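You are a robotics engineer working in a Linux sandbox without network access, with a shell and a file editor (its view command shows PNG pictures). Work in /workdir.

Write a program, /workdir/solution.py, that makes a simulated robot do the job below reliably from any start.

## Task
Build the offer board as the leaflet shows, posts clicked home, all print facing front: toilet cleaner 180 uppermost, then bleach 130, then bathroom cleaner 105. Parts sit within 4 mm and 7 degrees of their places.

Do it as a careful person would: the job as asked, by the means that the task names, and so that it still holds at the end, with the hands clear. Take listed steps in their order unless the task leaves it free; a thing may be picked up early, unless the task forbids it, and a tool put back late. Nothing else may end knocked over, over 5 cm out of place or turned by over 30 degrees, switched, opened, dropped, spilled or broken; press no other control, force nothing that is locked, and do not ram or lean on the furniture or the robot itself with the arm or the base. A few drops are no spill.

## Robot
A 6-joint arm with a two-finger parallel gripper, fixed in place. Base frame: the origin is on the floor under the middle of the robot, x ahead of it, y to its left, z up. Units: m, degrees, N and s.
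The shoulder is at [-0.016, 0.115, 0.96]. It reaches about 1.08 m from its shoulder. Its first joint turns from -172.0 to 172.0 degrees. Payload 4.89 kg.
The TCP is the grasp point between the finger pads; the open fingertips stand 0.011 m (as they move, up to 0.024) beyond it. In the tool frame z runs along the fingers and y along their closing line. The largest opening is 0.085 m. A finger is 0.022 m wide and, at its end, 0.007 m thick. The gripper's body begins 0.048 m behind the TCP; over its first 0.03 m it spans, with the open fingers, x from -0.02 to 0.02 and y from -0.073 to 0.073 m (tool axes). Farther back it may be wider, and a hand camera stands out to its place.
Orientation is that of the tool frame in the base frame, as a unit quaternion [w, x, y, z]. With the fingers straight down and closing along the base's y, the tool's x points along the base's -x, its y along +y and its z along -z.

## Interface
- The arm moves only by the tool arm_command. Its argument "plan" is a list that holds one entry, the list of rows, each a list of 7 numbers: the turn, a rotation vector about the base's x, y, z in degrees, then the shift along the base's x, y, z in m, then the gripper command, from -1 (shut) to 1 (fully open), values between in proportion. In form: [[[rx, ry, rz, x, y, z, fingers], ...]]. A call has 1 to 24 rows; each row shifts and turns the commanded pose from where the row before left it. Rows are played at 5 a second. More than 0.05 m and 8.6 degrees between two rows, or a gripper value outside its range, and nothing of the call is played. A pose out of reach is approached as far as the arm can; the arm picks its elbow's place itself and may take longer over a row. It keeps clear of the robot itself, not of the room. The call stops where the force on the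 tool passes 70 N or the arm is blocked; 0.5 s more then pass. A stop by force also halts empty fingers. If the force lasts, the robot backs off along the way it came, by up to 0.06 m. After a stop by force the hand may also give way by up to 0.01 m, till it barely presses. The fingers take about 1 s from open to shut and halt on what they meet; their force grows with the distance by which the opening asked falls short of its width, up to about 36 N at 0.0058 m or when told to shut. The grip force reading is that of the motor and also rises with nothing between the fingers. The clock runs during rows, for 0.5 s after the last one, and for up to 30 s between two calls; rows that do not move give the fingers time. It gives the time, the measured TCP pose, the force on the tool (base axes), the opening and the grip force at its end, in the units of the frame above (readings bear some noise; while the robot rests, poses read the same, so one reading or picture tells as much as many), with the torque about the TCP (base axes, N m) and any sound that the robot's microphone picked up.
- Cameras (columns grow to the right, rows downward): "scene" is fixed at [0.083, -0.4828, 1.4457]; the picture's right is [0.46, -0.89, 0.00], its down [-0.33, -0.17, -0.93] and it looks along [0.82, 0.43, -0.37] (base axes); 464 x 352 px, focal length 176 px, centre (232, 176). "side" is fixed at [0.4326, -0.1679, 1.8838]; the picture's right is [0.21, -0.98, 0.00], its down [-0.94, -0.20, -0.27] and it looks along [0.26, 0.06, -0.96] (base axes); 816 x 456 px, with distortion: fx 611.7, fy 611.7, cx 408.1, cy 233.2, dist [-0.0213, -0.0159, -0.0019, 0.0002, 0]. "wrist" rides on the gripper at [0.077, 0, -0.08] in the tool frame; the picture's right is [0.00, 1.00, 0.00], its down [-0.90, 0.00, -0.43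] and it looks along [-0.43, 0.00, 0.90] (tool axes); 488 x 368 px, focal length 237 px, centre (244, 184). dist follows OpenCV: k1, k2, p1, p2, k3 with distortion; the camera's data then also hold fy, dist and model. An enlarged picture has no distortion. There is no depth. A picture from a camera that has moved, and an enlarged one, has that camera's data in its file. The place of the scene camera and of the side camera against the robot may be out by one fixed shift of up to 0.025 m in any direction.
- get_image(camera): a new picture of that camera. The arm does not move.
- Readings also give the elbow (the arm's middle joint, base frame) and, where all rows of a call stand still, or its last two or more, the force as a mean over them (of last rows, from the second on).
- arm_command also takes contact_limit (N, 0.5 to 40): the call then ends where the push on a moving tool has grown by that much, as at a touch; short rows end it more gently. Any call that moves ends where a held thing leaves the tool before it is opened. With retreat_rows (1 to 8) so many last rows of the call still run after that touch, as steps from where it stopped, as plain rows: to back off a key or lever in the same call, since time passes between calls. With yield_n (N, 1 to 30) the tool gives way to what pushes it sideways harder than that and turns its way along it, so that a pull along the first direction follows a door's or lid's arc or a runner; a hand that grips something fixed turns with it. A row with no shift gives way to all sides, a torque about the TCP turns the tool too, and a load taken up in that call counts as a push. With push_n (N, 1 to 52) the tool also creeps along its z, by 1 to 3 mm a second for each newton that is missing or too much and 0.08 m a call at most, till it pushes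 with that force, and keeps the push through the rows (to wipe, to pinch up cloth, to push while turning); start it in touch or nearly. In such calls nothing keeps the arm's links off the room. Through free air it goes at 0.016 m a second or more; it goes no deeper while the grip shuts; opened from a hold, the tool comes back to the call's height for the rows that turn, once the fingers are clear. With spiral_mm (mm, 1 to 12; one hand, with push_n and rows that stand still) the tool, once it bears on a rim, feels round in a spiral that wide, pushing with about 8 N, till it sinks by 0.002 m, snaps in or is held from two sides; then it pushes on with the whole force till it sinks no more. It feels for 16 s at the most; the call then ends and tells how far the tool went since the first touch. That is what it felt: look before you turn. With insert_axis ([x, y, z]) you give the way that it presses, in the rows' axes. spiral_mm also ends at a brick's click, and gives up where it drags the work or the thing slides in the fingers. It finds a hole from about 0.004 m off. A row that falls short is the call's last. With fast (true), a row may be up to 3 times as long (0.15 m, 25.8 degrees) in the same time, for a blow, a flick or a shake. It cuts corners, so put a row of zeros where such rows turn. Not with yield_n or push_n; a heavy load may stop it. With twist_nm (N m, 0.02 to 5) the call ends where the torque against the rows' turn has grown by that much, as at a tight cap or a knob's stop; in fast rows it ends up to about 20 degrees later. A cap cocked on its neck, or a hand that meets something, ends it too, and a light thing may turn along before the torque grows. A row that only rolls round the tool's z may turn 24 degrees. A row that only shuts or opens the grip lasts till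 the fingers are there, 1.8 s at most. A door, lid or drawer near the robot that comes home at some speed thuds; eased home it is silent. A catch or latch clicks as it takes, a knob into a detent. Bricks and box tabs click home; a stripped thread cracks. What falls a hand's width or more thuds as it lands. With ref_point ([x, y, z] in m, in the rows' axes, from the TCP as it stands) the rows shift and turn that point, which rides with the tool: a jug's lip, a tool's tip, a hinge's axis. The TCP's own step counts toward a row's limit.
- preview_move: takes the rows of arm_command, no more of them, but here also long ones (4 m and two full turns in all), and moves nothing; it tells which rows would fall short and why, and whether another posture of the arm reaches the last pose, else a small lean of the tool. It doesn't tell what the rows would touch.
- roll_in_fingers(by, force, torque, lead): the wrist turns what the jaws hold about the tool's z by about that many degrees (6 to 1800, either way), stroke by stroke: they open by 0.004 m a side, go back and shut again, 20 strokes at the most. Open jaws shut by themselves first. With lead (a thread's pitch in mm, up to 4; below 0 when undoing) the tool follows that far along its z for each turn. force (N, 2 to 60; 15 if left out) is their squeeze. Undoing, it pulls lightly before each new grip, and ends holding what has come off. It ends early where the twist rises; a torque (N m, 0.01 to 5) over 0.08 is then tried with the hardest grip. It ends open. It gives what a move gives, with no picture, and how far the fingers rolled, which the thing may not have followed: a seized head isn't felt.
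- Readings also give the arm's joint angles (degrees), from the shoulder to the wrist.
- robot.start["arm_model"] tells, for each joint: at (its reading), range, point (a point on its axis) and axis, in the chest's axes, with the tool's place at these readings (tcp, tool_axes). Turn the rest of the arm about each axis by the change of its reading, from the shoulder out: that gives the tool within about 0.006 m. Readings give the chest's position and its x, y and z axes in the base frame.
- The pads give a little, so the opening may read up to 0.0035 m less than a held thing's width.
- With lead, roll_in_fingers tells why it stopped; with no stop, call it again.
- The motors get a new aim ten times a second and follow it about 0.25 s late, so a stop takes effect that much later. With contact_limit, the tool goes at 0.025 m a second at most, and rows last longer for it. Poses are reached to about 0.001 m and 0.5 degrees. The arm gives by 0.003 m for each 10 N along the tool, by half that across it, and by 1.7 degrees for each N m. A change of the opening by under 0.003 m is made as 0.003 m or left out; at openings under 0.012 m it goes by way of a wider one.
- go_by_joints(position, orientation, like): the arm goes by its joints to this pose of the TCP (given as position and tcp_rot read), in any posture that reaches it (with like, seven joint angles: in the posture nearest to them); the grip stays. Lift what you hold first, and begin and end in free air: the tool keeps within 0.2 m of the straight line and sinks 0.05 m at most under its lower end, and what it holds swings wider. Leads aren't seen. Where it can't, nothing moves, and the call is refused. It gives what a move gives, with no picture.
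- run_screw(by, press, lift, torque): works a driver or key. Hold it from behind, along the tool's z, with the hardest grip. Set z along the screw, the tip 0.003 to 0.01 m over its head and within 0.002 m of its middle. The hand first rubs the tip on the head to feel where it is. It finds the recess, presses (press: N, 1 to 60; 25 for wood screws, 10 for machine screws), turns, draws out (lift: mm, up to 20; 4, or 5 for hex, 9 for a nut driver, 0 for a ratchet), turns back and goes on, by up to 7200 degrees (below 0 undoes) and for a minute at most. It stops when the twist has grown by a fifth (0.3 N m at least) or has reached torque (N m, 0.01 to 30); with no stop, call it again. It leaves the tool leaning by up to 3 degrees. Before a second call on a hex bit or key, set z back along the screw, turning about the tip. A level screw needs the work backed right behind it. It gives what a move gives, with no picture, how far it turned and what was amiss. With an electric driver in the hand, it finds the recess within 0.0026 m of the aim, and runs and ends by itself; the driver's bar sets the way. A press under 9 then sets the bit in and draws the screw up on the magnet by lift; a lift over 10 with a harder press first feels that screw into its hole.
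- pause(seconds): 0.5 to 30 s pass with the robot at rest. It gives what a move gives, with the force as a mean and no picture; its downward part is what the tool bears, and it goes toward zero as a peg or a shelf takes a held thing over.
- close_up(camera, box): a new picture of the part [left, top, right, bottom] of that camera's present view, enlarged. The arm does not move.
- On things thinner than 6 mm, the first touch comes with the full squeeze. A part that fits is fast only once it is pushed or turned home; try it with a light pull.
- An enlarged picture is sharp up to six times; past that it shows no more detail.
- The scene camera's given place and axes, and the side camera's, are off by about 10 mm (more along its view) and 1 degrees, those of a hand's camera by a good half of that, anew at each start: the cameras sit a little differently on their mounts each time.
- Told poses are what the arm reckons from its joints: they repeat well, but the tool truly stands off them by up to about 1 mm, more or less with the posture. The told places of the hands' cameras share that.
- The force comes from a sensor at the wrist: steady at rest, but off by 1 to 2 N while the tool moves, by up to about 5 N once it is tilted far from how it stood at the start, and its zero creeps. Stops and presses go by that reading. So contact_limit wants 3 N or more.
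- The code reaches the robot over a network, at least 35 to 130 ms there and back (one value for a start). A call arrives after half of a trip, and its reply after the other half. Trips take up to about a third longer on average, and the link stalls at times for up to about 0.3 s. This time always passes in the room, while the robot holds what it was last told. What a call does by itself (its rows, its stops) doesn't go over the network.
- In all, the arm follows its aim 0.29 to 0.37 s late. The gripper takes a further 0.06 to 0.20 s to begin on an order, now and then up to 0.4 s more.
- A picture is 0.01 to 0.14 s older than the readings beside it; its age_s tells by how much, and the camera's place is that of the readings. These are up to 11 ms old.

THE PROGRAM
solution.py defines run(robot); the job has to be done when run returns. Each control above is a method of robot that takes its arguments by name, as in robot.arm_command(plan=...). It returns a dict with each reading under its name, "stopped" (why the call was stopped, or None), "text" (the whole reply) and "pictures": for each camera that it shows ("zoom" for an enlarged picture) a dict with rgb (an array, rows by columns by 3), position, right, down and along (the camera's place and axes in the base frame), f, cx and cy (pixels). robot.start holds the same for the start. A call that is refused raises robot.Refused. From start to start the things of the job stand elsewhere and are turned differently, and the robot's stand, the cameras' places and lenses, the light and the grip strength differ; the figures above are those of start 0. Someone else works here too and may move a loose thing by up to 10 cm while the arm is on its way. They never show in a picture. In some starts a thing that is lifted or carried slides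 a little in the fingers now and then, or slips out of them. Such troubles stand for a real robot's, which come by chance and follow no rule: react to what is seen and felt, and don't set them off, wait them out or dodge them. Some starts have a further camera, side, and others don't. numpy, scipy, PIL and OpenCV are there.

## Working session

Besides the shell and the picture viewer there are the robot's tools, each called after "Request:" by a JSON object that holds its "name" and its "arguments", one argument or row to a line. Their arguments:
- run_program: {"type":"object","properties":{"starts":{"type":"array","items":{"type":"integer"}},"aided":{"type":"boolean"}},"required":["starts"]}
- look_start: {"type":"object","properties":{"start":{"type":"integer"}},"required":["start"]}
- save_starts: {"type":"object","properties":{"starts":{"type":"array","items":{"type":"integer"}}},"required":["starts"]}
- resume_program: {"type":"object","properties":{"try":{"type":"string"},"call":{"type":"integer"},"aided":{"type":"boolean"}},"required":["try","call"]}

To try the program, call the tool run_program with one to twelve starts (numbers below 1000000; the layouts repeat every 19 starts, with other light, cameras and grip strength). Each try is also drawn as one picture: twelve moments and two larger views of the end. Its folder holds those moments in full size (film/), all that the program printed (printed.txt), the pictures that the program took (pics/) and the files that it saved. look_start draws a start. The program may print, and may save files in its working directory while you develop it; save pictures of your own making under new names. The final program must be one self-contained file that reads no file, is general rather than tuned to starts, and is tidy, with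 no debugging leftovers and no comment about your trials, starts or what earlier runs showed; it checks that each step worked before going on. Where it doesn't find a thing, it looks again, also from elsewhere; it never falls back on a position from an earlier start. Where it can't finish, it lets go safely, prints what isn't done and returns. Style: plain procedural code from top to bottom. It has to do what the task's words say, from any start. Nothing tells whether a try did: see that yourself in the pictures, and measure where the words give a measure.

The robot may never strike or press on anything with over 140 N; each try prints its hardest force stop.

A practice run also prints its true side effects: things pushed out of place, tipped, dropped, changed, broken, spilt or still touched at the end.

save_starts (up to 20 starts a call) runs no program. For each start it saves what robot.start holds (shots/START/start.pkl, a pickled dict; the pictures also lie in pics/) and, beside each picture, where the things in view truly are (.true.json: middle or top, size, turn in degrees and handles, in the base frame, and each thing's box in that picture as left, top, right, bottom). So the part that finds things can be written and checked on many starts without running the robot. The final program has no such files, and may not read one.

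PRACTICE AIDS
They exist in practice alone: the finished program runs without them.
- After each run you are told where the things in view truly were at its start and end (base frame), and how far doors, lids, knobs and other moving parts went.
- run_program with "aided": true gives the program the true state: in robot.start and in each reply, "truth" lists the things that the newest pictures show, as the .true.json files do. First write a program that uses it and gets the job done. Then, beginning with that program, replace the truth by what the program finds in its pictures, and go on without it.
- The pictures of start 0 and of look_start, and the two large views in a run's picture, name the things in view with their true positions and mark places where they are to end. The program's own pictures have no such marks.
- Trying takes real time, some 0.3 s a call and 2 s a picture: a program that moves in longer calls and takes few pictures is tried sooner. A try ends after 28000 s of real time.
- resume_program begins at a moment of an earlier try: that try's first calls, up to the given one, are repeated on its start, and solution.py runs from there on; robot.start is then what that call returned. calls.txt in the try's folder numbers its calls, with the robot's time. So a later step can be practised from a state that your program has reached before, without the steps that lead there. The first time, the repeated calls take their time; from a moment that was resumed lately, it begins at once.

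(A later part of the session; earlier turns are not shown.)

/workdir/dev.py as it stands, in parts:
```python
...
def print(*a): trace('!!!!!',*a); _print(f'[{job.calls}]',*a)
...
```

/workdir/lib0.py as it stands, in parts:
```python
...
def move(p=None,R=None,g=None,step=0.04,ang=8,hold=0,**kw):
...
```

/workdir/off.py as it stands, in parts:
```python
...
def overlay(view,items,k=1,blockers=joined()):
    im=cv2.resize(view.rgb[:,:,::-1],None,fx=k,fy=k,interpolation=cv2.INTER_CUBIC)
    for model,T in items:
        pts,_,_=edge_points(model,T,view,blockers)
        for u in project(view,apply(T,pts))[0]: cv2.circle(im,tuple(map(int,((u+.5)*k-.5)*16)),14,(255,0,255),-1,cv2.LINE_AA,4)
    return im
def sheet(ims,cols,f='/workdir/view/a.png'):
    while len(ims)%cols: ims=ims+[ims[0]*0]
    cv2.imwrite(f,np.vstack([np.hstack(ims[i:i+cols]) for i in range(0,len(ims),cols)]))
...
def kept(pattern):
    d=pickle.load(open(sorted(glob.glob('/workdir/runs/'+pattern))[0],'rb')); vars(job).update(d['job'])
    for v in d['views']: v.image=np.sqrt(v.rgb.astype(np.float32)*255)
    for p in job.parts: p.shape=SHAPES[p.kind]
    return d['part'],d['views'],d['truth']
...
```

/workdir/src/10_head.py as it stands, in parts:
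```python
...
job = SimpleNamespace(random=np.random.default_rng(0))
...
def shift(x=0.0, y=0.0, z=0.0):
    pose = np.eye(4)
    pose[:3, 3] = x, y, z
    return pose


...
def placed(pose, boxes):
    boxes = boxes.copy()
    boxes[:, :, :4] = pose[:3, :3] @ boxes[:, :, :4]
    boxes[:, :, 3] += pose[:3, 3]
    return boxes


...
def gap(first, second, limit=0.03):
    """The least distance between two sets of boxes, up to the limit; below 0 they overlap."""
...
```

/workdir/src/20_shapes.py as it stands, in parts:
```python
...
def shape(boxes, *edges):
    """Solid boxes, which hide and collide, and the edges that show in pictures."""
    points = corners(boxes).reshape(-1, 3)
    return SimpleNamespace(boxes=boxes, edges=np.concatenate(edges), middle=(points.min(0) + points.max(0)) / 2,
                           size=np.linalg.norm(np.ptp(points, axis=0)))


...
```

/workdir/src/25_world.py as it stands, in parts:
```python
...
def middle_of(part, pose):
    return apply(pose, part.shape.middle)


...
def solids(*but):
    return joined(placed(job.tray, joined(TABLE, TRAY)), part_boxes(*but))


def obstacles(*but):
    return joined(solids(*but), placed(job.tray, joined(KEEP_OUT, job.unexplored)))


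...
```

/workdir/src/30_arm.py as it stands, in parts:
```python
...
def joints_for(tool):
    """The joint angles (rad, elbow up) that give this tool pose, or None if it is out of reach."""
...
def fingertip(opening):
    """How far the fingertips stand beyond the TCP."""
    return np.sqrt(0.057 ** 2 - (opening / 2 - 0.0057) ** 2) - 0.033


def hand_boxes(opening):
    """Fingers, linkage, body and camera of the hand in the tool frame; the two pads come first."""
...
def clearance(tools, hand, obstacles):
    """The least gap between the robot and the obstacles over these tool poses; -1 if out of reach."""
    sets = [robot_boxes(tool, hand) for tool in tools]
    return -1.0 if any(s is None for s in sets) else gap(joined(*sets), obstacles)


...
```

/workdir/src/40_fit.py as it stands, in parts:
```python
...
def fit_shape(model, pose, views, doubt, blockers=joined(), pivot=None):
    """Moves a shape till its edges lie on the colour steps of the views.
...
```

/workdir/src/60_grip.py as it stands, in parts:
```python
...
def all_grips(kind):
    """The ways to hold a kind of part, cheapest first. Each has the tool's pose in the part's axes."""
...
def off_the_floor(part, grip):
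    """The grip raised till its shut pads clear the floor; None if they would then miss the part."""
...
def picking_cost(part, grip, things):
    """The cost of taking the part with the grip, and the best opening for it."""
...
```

```bash
cd /workdir && cat > /tmp/d2.py <<'EOF'
exec(open('/workdir/off.py').read())
part,views,tr=kept('035_start70/k0699_inspect.pkl')
things=obstacles(part)
def J(t):
    j=joints_for(t); return None if j is None else np.degrees(j).round(0)
for g in all_grips('tile'):
    t=part.pose@g.tool
    if t[2,2]<0.05 and g.width==0.026 and g.point[2]==0.03:
        g2=off_the_floor(part,g)
        if g2 is None: print(t[:3,2].round(2),'floor'); continue
        t=part.pose@g2.tool
        way=[t@shift(z=-b) for b in (0,.02,.04,.06)]
        h=hand_boxes(0.042)
        print(t[:3,2].round(2),t[:3,0].round(2),picking_cost(part,g2,things),J(t),gap(placed(g2.tool,h),part.shape.boxes),gap(placed(t,h[:6]),things),[round(1000*clearance([w],h[6:],things)) for w in way])
EOF
python /tmp/d2.py
```

```text
[ 1.   -0.04 -0.  ] [-0. -0. -1.] (inf, 0.0) None 0.007999996061781164 -0.005399881100599035 [-1000, -1000, -1000, -1000]
[ 1.   -0.04 -0.  ] [0. 0. 1.] (inf, 0.0) None 0.007999996061781164 -0.005399881100599035 [-1000, -1000, -1000, -1000]
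[ 1.   -0.04 -0.09] [-0.09  0.   -1.  ] (inf, 0.0) None 0.007999995828674335 -0.0020980384852979546 [-1000, -1000, -1000, -1000]
[ 1.   -0.04 -0.09] [ 0.09 -0.    1.  ] (inf, 0.0) None 0.007999995828674335 -0.0020980384852979546 [-1000, -1000, -1000, -1000]
[ 0.98 -0.04 -0.17] [-0.17  0.01 -0.98] (inf, 0.0) None 0.007999995631685066 0.0008817315010166242 [-1000, -1000, -1000, -1000]
[ 0.98 -0.04 -0.17] [ 0.17 -0.01  0.98] (inf, 0.0) None 0.007999995631685066 0.0008817315010166242 [-1000, -1000, -1000, -1000]
[ 0.97 -0.04 -0.26] [-0.26  0.01 -0.97] (inf, 0.0) None 0.007999995472312607 0.0010199138967934927 [-1000, -1000, -1000, -1000]
[ 0.97 -0.04 -0.26] [ 0.26 -0.01  0.97] (inf, 0.0) None 0.007999995472312607 0.0010199138967934927 [-1000, -1000, -1000, -1000]
[ 0.94 -0.03 -0.34] [-0.34  0.01 -0.94] (inf, 0.0) None 0.007999995351769864 0.0011549004692877236 [-1000, -1000, -1000, -1000]
[ 0.94 -0.03 -0.34] [ 0.34 -0.01  0.94] (inf, 0.0) None 0.007999995351769864 0.0011549004692877236 [-1000, -1000, -1000, -1000]
[ 0.91 -0.03 -0.42] [-0.42  0.02 -0.91] (inf, 0.032) [-63.  67. 147. 260.  38. -37.] 0.007999995270974272 0.001285663889175781 [-1000, -1000, -1000, -1000]
[ 0.91 -0.03 -0.42] [ 0.42 -0.02  0.91] (inf, 0.032) [-63.  67. 147. 260.  38. 143.] 0.007999995270974272 0.001285663889175781 [-1000, -1000, -1000, -1000]
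[ 0.87 -0.03 -0.5 ] [-0.5   0.02 -0.87] (inf, 0.032) [-61.  61. 148. 251.  42. -40.] 0.007999995230540699 0.001411208967874708 [-1000, -1000, -1000, -1000]
[ 0.87 -0.03 -0.5 ] [ 0.5  -0.02  0.87] (inf, 0.032) [-61.  61. 148. 251.  42. 140.] 0.007999995230540699 0.001411208967874708 [-1000, -1000, -1000, -1000]
[ 0.71 -0.03 -0.71] [-0.71  0.03 -0.71] (inf, 0.032) [-54.  42. 149. 223.  56. -42.] 0.007999995352941788 0.0017472212647272785 [-1000, -1000, -1000, -1000]
[ 0.71 -0.03 -0.71] [ 0.71 -0.03  0.71] (inf, 0.032) [-54.  42. 149. 223.  56. 138.] 0.007999995352941788 0.0017472212647272785 [-1000, -1000, -1000, -1000]
[ 0.5  -0.02 -0.87] [-0.87  0.03 -0.5 ] (inf, 0.032) [-47.  28. 144. 194.  69. -41.] 0.007999995831174491 0.0020050521046070316 [-1000, -1000, -1000, -1000]
[ 0.5  -0.02 -0.87] [ 0.87 -0.03  0.5 ] (inf, 0.032) [-47.  28. 144. 194.  69. 139.] 0.007999995831174491 0.0020050521046070316 [-1000, -1000, -1000, -1000]
[ 0.26 -0.01 -0.97] [ 0.97 -0.04  0.26] (0, 0.05) [-41.  23. 135. 170.  81. 143.] 0.007999996632647962 0.002167130741862002 [19, 25, 30, 30]
[-0.87  0.03 -0.5 ] [ 0.5  -0.02 -0.87] (inf, 0.032) [-25.  52.  76.  70. 110. 168.] 0.007999995230542253 0.0014111995354614201 [-45, -45, -37, -40]
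[-0.71  0.03 -0.71] [ 0.71 -0.03 -0.71] (inf, 0.032) [-26.  43.  89.  89. 107. 162.] 0.007999995352934016 0.0017472135631941312 [-53, -44, -44, -44]
[-0.5   0.02 -0.87] [ 0.87 -0.03 -0.5 ] (inf, 0.032) [-29.  34. 101. 108. 103. 157.] 0.007999995831157894 0.002005046658800587 [-43, -37, -25, -25]
[-0.26  0.01 -0.97] [ 0.97 -0.04 -0.26] (inf, 0.032) [-31.  28. 113. 128.  97. 151.] 0.007999996632623704 0.0021671279229050315 [-7, -12, -18, -23]
[-0. -0. -1.] [ 1.   -0.04 -0.  ] (0.4857108788549211, 0.05) [-35.  24. 125. 149.  90. 147.] 0.007999997702712888 0.0022224117852106054 [7, 7, 14, 27]
[ 0.26 -0.01 -0.97] [-0.97  0.04 -0.26] (0, 0.05) [-41.  23. 135. 170.  81. -37.] 0.007999996632647962 0.002167130741862002 [19, 25, 30, 30]
[-1.    0.04  0.  ] [0. 0. 1.] (inf, 0.032) [-24.  73.  51.  34. 112.   0.] 0.007999996061748135 -0.0054000732488783225 [-43, -43, -57, -77]
[-0. -0. -1.] [-1.    0.04  0.  ] (0, 0.05) [-35.  24. 125. 149.  90. -33.] 0.007999997702712888 0.0022224117852106054 [21, 26, 30, 30]
[-0.26  0.01 -0.97] [-0.97  0.04  0.26] (0.11446507248356226, 0.05) [-31.  28. 113. 128.  97. -29.] 0.007999996632623704 0.0021671279229050315 [11, 11, 11, 11]
[-0.5   0.02 -0.87] [-0.87  0.03  0.5 ] (inf, 0.032) [-29.  34. 101. 108. 103. -23.] 0.007999995831157894 0.002005046658800587 [-43, -37, -25, -25]
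[-0.71  0.03 -0.71] [-0.71  0.03  0.71] (inf, 0.032) [-26.  43.  89.  89. 107. -18.] 0.007999995352934016 0.0017472135631941312 [-53, -44, -44, -44]
[-0.87  0.03 -0.5 ] [-0.5   0.02  0.87] (inf, 0.032) [-25.  52.  76.  70. 110. -12.] 0.007999995230542253 0.0014111995354614201 [-45, -45, -37, -40]
[-0.97  0.04 -0.26] [-0.26  0.01  0.97] (inf, 0.032) [-24.  63.  63.  52. 111.  -6.] 0.007999995472323376 0.0010199033763034961 [-45, -35, -34, -38]
[-1.    0.04  0.  ] [-0. -0. -1.] (inf, 0.0) None 0.007999996061748135 -0.0054000732488783225 [-1000, -1000, -1000, -1000]
[-0.97  0.04 -0.26] [ 0.26 -0.01 -0.97] (inf, 0.0) None 0.007999995472323376 0.0010199033763034961 [-1000, -1000, -1000, -1000]
```

```bash
cd /workdir && f(){ awk -F'[][]' -v a=$2 -v b=$3 '$2>=a && $2<=b' runs/035_start$1/log.txt | grep -vE "press|settle|find|seen" | sed 's/figure \(.\) for the \(..\)[a-z]* *\(cleaner\)*/F\1\2 /' | cut -c1-150 | awk '/in hand|down/{n++; if(n>9) next} /move/{n=0} {print}'; echo; }; f 72 125 225; f 75 268 385; f 83 385 495
```

```text
[131] down [ 0.5 -0.3  0.2][ 0.1 -0.  -0.1] [-0.2 -0.4  1. ]
[133] seated [ 0.1 -0.5  0.2][ 0.1 -0.  -0.1]
[136] left 0.746 0.868 [ 0.2 -0.6  0.5][ 0.3 -0.1 -0.2]
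[136] ===== bathroom cleaner panel [-0.1 -0.7  0.9][ 0.3 -0.1 -0.2] sure err[-0. -0. -0.] tilt 0/0
[136] ===== F1ba  [-165.5 -185.2  -19.7][-0.1  0.4 -0.1] sure err[-0.  0. -1.] tilt 0/0
[136] move F1ba  [-165.5 -185.2  -19.7][-0.1  0.4 -0.1] sure err[-0.  0. -1.] tilt 0/0 0.626 [ 0.   2.9 46.6][ 122.  -122.    10.7] to final
[140] before grip 0.828 0.993 16.8 [ 0.  -0.1 -0.1][-0.1 -0.2  0. ] other 17 [ 0.  -0.2 -0.1][-0.1 -0.2  0.1]
[142] gripped 0.0048 [-0.3  0.5  0.6] [-0.1 -0.   0.6][-0.   0.3  0.1]
[146] in hand 0.508 7.26 [0.2 0.1 0.1][ 0.1 -0.3  0.5] SLID 0.615 11 [ 0.2 -2.3 -0.9][-1.4 -0.2  0.5]
[146] parent 0.739 14.7 [0.1 0.4 0. ][ 0.  -0.1 -0.1]
[148] down [ 0.4 -1.1 10.3][-0.1  0.  -0. ] [-0.3 -0.2  0.3]
[152] in hand 0.659 12.5 [-0.1  0.  -0.3][0.3 0.  0.1]  0.66 12.6 [-0.1  0.1 -0.4][0.3 0.  0.1]
[154] down [ 0.8 -1.2  9.8][-0.   0.1  0. ] [0.1 0.3 0.6]
[158] in hand 0.617 11.1 [-0.2 -0.1 -0.1][ 0.   0.4 -0.1]  0.67 12.9 [-0.2  0.5 -1.2][ 3.4  0.3 -0.2]
[160] down [-0.2 -1.1  9.6][-0.3 -0.1 -0.2] [-0.1 -0.3  1. ]
[164] in hand 0.639 11.8 [ 0.2 -0.2  0.3][-0.7 -0.3  0.3]  0.644 12 [ 0.2  1.4 -1.1][ 4.2 -0.4  0.3]
[166] down [-0.8 -0.8 15. ][-0.6 -0.1  0.1] [ 1.1  0.3 -1.5]
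[170] down [-0.2 -0.5 10. ][-0.4 -0.1  0.1] [ 2.   0.3 -0.9]
[211] !!!!! F1ba : it does not go in

[274] inspected F1bl [-165.4 -185.4  -19.6][-0.3  0.  -0.5] sure err[ 0. -1.  1.] tilt 0/0
[274] move F1bl [-165.4 -185.4  -19.6][-0.3  0.  -0.5] sure err[ 0. -1.  1.] tilt 0/0 0.783 [ 0.  -2.9 46.6][-122.  -122.   -10.7] to final
[276] before grip 0.866 0.99 17.8 [ 0.1  0.4 -0.1][ 0.  -0.1  0.6] other 18.1 [ 0.1  0.4 -0.1][ 0.  -0.1  0.6]
[278] gripped 0.0048 [-0.5  0.5  0.4] [ 0.6 -0.2 -0.2][-0.2 -0.   0. ]
[282] in hand 0.521 7.16 [ 0.3  0.4 -0.1][ 0.  -0.3 -0.1] SLID 0.659 11.4 [ 0.4  0.9 -7. ][-1.5 -0.3 -0.1]
[282] parent 0.418 4.36 [ 0.6 -0.1  0.1][-0.  -0.   0.1]
[286] down [0.2 0.2 3.8][-0.1 -0.2 -0. ] [-0.4  0.2  0.7]
[290] in hand 0.543 6.63 [0.  0.1 0. ][ 0.1 -0.   0.1]  0.58 7.59 [ 0.   3.1 -0.4][ 4.2 -0.   0.1]
[292] down [1.2 0.1 4. ][ 0.1 -0.3 -0. ] [-0.2 -0.1  0.8]
[296] in hand 0.42 3.23 [-0.6 -0.1  0.1][-0.1  0.3 -0.1]  0.479 4.75 [-0.6 -0.1 -3.1][ 1.5  0.3 -0.1]
[298] down [-0.8 -0.   3.9][-0.1  0.1 -0.1] [-0.1  0.   0.8]
[302] in hand 0.616 8.5 [ 0.5  0.1 -0.1][ 0.1 -0.1  0.1]  0.668 9.73 [ 0.5  0.4 -2.8][ 1.9 -0.1  0.1]
[305] down [0.1 1.4 4. ][ 0.  -0.   0.1] [-0.4  0.3  0.8]
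[309] in hand 0.55 6.87 [0.2 0.1 0.1][ 0.  -0.3  0. ]  0.577 7.55 [ 0.2 -1.1 -0.5][-3.4 -0.2  0. ]
[372] !!!!! F1bl : it does not go in

[387] before grip 0.569 0.646 11.9 [0.6 0.2 0.2][ 0.2 -0.1 -0. ] other 12.2 [0.6 0.2 0.2][ 0.2 -0.1 -0. ]
[389] gripped 0.0318 [-0.3  0.1 -0.4] [ 0.7  0.1 -0.2][-0.2 -0.3 -0.1]
[393] in hand 0.538 10.8 [0.6 0.  0.2][-0.1  0.2 -0.1]  0.551 11.4 [ 1.1 -0.   0.7][-0.2 -0.2 -0.1]
[395] down [0.5 0.5 0.4][-0.2  0.  -0.1] [0.4 0.6 0.4]
[397] seated [0.5 0.5 0.4][-0.2  0.  -0.1]
[399] ===== cap of the left post [-159.5  -87.4  -10.5][ 69.1  69.5 -69.2] err[-0. -1. -2.] tilt 90/90
[406] inspected cap of the left post [-159.6  -86.6  -10. ][ 69.3  69.3 -69.3] sure err[-1. -0. -1.] tilt 90/90
[406] move cap of the left post [-159.6  -86.6  -10. ][ 69.3  69.3 -69.3] sure err[-1. -0. -1.] tilt 90/90 1.26 [-19.4   0.   22.4][ -0. 135.  -0.] to
[408] before grip 0.728 0.614 10.4 [ 0.4  0.3 -1.1][-0.1 -0.   0. ] other 10.5 [ 0.4  0.3 -1.1][-0.1 -0.   0. ]
[410] gripped 0.0318 [-1.3 -2.   0.1] [ 0.8  0.6 -0.2][-0.1 -0.1  0.1]
[414] in hand 0.577 6.68 [0.9 0.2 0.1][ 0.  -0.1 -0.1] SLID 0.744 11.6 [ 1.6  0.1 -1. ][0.  4.4 0. ]
[414] parent 0.549 7.16 [0.5 0.2 0.5][ 0.  0. -0.]
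[416] down [-0.2 -0.1  8.7][-0.4  0.2  0. ] [ 0.2 -0.5  0.8]
[420] in hand 0.78 15.3 [ 0.8 -0.1  0. ][ 0.1 -0.1 -0. ]  0.8 15.6 [-0.  -0.1 -1.3][ 0.2  6.5 -0. ]
[424] down [1.  0.1 8.9][-0.3  0.3 -0.2] [-0.4 -0.3  1.7]
[428] in hand 0.771 15 [ 0.3 -0.  -0. ][ 0. -0.  0.]  0.812 18.9 [-0.9  0.  -1.4][ 0.1  7.2 -0. ]
[431] down [-1.1  0.2  8.7][-0.2  0.1  0. ] [-1.1 -0.   1. ]
[435] in hand 0.754 14.9 [0.1 0.  0. ][ 0. -0.  0.]  0.844 21.7 [-1.   0.  -1.4][ 0.   7.4 -0. ]
[437] down [0.  0.4 8.6][-0.2  0.   0. ] [-0.3 -0.8  0.6]
[441] in hand 0.748 14 [ 0. -0.  0.][-0. -0.  0.]  0.821 19.1 [-1.2  0.  -1.4][-0.   7.3 -0. ]
[480] !!!!! cap of the left post: it does not go in
[489] seated [ 2.5 -0.3  0.7][ 0.1 -0.1 -0.2]
[492] ===== cap of the left post [-160.3  -87.7  -12.5][ 69.2  69.4 -69.6] err[ 1.  3. -4.] tilt 90/90
```

```bash
cd /workdir && nproc && cat > /tmp/h1.py <<'EOF'
exec(open('/workdir/off.py').read())
import re
def true_of(p,pose,tr):
    key={'panel':p.colour,'tile':{'0':'zero','1':'one','3':'three','5':'five','8':'eight'}.get(p.digit),'post':'sign post'}.get(p.kind,p.kind)
    c=middle_of(p,pose); ts=[t for t in tr or [] if key in t['name']]
    t=min(ts,key=lambda t:np.linalg.norm(c-t['centre']),default=None)
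    return t if t and np.linalg.norm(c-t['centre'])<0.03 else None
def firsts():
    for run in sorted(glob.glob('/workdir/runs/028_start*')+glob.glob('/workdir/runs/03[5-9]_start*')):
        new=False
        for f in sorted(glob.glob(run+'/k*before.pkl')+glob.glob(run+'/k*hand.pkl')):
            if 'before' in f: new=True
            elif new: new=False; yield f.split('runs/')[1]
if __name__=='__main__':
  n=0
  for f in firsts():
    part,views,tr=kept(f); pose=views[0].tool@job.in_hand; t=true_of(part,pose,tr); n+=1
    if t is None: continue
    e=(t['centre']-middle_of(part,pose))*1000; tilt=np.degrees(np.arccos(pose[2,2]))
    el=pose[:3,:3].T@e
    if np.linalg.norm(e)>2.3 or abs(t['tilt']-tilt)>2: print(f,part.kind,job.move.grip.width,'world',e.round(0),'part',el.round(0),'tilt',round(tilt),t['tilt'],'tool z',views[0].tool[:3,2].round(1))
  print(n)
EOF
python /tmp/h1.py
```

```text
2
028_start63/k0174_hand.pkl tile 0.004 world [-1. -2. -1.] part [-1. -2. -1.] tilt 0 0 tool z [ 0.  -0.2 -1. ]
028_start63/k0563_hand.pkl star 0.004 world [-1.  1. -2.] part [-1.  1. -2.] tilt 0 1 tool z [ 0.  0. -1.]
028_start66/k0139_hand.pkl panel 0.004 world [ 0.  1. -6.] part [ 0.  1. -6.] tilt 0 4 tool z [ 0. -0. -1.]
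028_start67/k0119_hand.pkl panel 0.004 world [-0.  0. -3.] part [-0.  0. -3.] tilt 0 3 tool z [-0. -0. -1.]
028_start67/k0272_hand.pkl tile 0.004 world [ 0.  1. -2.] part [ 0.  1. -2.] tilt 0 1 tool z [ 0.  -0.2 -1. ]
028_start68/k0257_hand.pkl panel 0.004 world [ 0. -0. -2.] part [ 0. -0. -2.] tilt 0 3 tool z [ 0.  0. -1.]
035_start70/k0214_hand.pkl tile 0.004 world [ 0.  1. -4.] part [-0.  1. -4.] tilt 0 2 tool z [ 0.  -0.4 -0.9]
035_start70/k0399_hand.pkl tile 0.026 world [ 0. -0. -1.] part [ 0. -0. -1.] tilt 0 4 tool z [ 0.7 -0.  -0.7]
035_start70/k0663_hand.pkl tile 0.004 world [ -0.   0. -12.] part [ -0.   0. -12.] tilt 0 0 tool z [-0.  0. -1.]
035_start72/k0146_hand.pkl tile 0.004 world [  1.   0. -10.] part [  1.   0. -10.] tilt 0 1 tool z [-0.  -0.2 -1. ]
035_start72/k0563_hand.pkl cap 0.032 world [-0. -0. -4.] part [-0. -0. -4.] tilt 0 0 tool z [ 0.  0. -1.]
035_start73/k0375_hand.pkl tile 0.004 world [-0. -0. -2.] part [-0. -0. -2.] tilt 0 0 tool z [ 0.  -0.1 -1. ]
035_start73/k0451_hand.pkl cap 0.032 world [-0. -0.  1.] part [-0. -0.  1.] tilt 0 3 tool z [ 0.  0. -1.]
035_start74/k0187_hand.pkl tile 0.004 world [-0. -0. -4.] part [-0. -0. -4.] tilt 0 1 tool z [ 0.  -0.4 -0.9]
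035_start74/k0227_hand.pkl panel 0.004 world [ 0. -0. -4.] part [ 0. -0. -4.] tilt 0 3 tool z [-0.  0. -1.]
035_start74/k0276_hand.pkl tile 0.004 world [  0.   0. -16.] part [  0.   0. -16.] tilt 0 2 tool z [-0.  -0.2 -1. ]
035_start74/k0295_hand.pkl tile 0.004 world [ 1. -1. -4.] part [ 1. -1. -4.] tilt 0 1 tool z [-0.  -0.4 -0.9]
035_start75/k0282_hand.pkl tile 0.004 world [ -0.  -0. -11.] part [ -0.  -0. -11.] tilt 0 1 tool z [ 0.   0.2 -1. ]
035_start75/k0612_hand.pkl cap 0.032 world [-1. -1. -4.] part [-1. -1. -4.] tilt 0 1 tool z [-0. -0. -1.]
035_start79/k0447_hand.pkl star 0.004 world [-0. -0.  3.] part [-0. -0.  3.] tilt 0 1 tool z [ 0. -0. -1.]
035_start79/k0922_hand.pkl star 0.004 world [-0. -1.  3.] part [-0. -1.  3.] tilt 0 0 tool z [-0. -0. -1.]
035_start83/k0543_hand.pkl star 0.004 world [-0.  1.  3.] part [-0.  1.  3.] tilt 0 0 tool z [ 0.  0. -1.]
035_start84/k0288_hand.pkl panel 0.004 world [ 0.  0. -4.] part [ 0.  0. -4.] tilt 0 3 tool z [-0.  0. -1.]
035_start85/k0420_hand.pkl cap 0.024 world [-1. -1.  2.] part [1. 1. 2.] tilt 0 0 tool z [-0.  0. -1.]
448
```

```bash
cd /workdir && cat > /tmp/h2.py <<'EOF'
exec(open('/workdir/off.py').read())
ims=[]
for f,s in (('035_start72/k0146_hand.pkl',10),('035_start75/k0282_hand.pkl',11),('035_start70/k0214_hand.pkl',4)):
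    part,views,tr=kept(f); v=views[0]; pose=v.tool@job.in_hand
    ims+= [cv2.resize(v.rgb[:,:,::-1],None,fx=1.3,fy=1.3),overlay(v,[(part.shape,shift(z=-s/1000)@pose)],1.3,solids())]
    pivot = v.tool @ shift(z=fingertip(job.opening) - 0.007)
    print([ (lambda fit:(k,round(fit.support,2),round(fit.weight)))(fit_shape(part.shape,shift(z=-k/1000)@pose,[v],(0.5,0.6,0.7,0.4,0.7,0.4),solids(),pivot)) for k in range(0,20,1)])
sheet(ims,2)
EOF
python /tmp/h2.py; grep -h "figure.*star\|===== star" runs/035_start7[39]/log.txt | cut -c1-150
```

```text
[(0, 0.52, 35), (1, 0.51, 35), (2, 0.54, 35), (3, 0.51, 35), (4, 0.53, 35), (5, 0.55, 34), (6, 0.55, 34), (7, 0.55, 34), (8, 0.55, 34), (9, 0.53, 34), (10, 0.59, 34), (11, 0.61, 34), (12, 0.61, 34), (13, 0.57, 34), (14, 0.57, 33), (15, 0.61, 33), (16, 0.51, 33), (17, 0.53, 33), (18, 0.52, 33), (19, 0.52, 33)]
[(0, 0.52, 32), (1, 0.51, 32), (2, 0.53, 32), (3, 0.5, 32), (4, 0.51, 32), (5, 0.55, 32), (6, 0.58, 32), (7, 0.61, 32), (8, 0.61, 32), (9, 0.6, 32), (10, 0.58, 32), (11, 0.6, 32), (12, 0.59, 33), (13, 0.56, 32), (14, 0.52, 34), (15, 0.51, 34), (16, 0.52, 33), (17, 0.5, 34), (18, 0.47, 33), (19, 0.47, 33)]
[(0, 0.58, 33), (1, 0.58, 33), (2, 0.59, 33), (3, 0.64, 33), (4, 0.64, 33), (5, 0.6, 32), (6, 0.58, 31), (7, 0.58, 31), (8, 0.52, 30), (9, 0.55, 29), (10, 0.56, 29), (11, 0.56, 29), (12, 0.53, 29), (13, 0.53, 29), (14, 0.52, 28), (15, 0.52, 28), (16, 0.54, 28), (17, 0.55, 28), (18, 0.6, 28), (19, 0.6, 28)]
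[461] ===== star [-150.6    0.1  -19.4][ 0.1  0.2 -0.2] sure err[-0.  0. -0.] tilt 0/0
[476] ===== star [ -0.5  -0.  191.6][ 0.2 -1.3 -0.1] sure err[ 0.  0. -1.] tilt 1/1
[1019] figure 0.499 star [  0.1   1.2 192.7][ 0.  -6.3  1. ] sure err[ 1.  1. -0.] tilt 6/6
[1019] ===== star [  0.1   1.2 192.7][ 0.  -6.3  1. ] sure err[ 1.  1. -0.] tilt 6/6
[1037] ===== star [ -0.6   0.8 191.5][ 0.  -1.5  0.3] sure err[-0.  0. -1.] tilt 2/1
[1187] figure 0.514 star [  0.6   0.4 192.9][-0.  -6.7  0.4] sure err[ 1. -0. -0.] tilt 7/6
[1187] ===== star [  0.6   0.4 192.9][-0.  -6.7  0.4] sure err[ 1. -0. -0.] tilt 7/6
[1205] ===== star [ -1.    0.9 191.7][ 0.3 -1.5  0.1] sure err[-1.  0. -1.] tilt 2/1
[1231] figure 0.496 star [ -0.3   1.  192.7][ 0.1 -2.3  0.6] sure err[-0.  0. -0.] tilt 2/1
[439] ===== star [-151.    -0.4  -20.9][ 0.2  0.6 -0.1] sure err[-1. -0. -3.] tilt 1/0
[455] ===== star [ -1.4  -0.4 191.5][ 0.3 -1.5 -0.2] sure err[-0.  1. -2.] tilt 1/2
[729] figure 0.421 star [  0.3  -1.  192.7][ 0.  -6.3  1.1] sure err[ 0.  0. -1.] tilt 6/6
[729] ===== star [  0.3  -1.  192.7][ 0.  -6.3  1.1] sure err[ 0.  0. -1.] tilt 6/6
[745] ===== star [ -0.6  -1.8 191.7][-0.1 -1.8 -0.7] sure err[ 0. -1. -2.] tilt 2/2
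[913] figure 0.376 star [  2.2  -0.9 191.3][ 0.  -5.3  0.8] sure err[ 2. -2. -3.] tilt 5/5
[913] ===== star [  2.2  -0.9 191.3][ 0.  -5.3  0.8] sure err[ 2. -2. -3.] tilt 5/5
[931] ===== star [ -1.1  -0.1 191.5][ 0.3 -1.3 -0.4] sure err[-0.  1. -2.] tilt 1/1
[1230] figure 0.429 star [  0.2  -0.6 192.7][ 0.1 -2.6 -0.1] sure err[-1.  1. -1.] tilt 3/1
```

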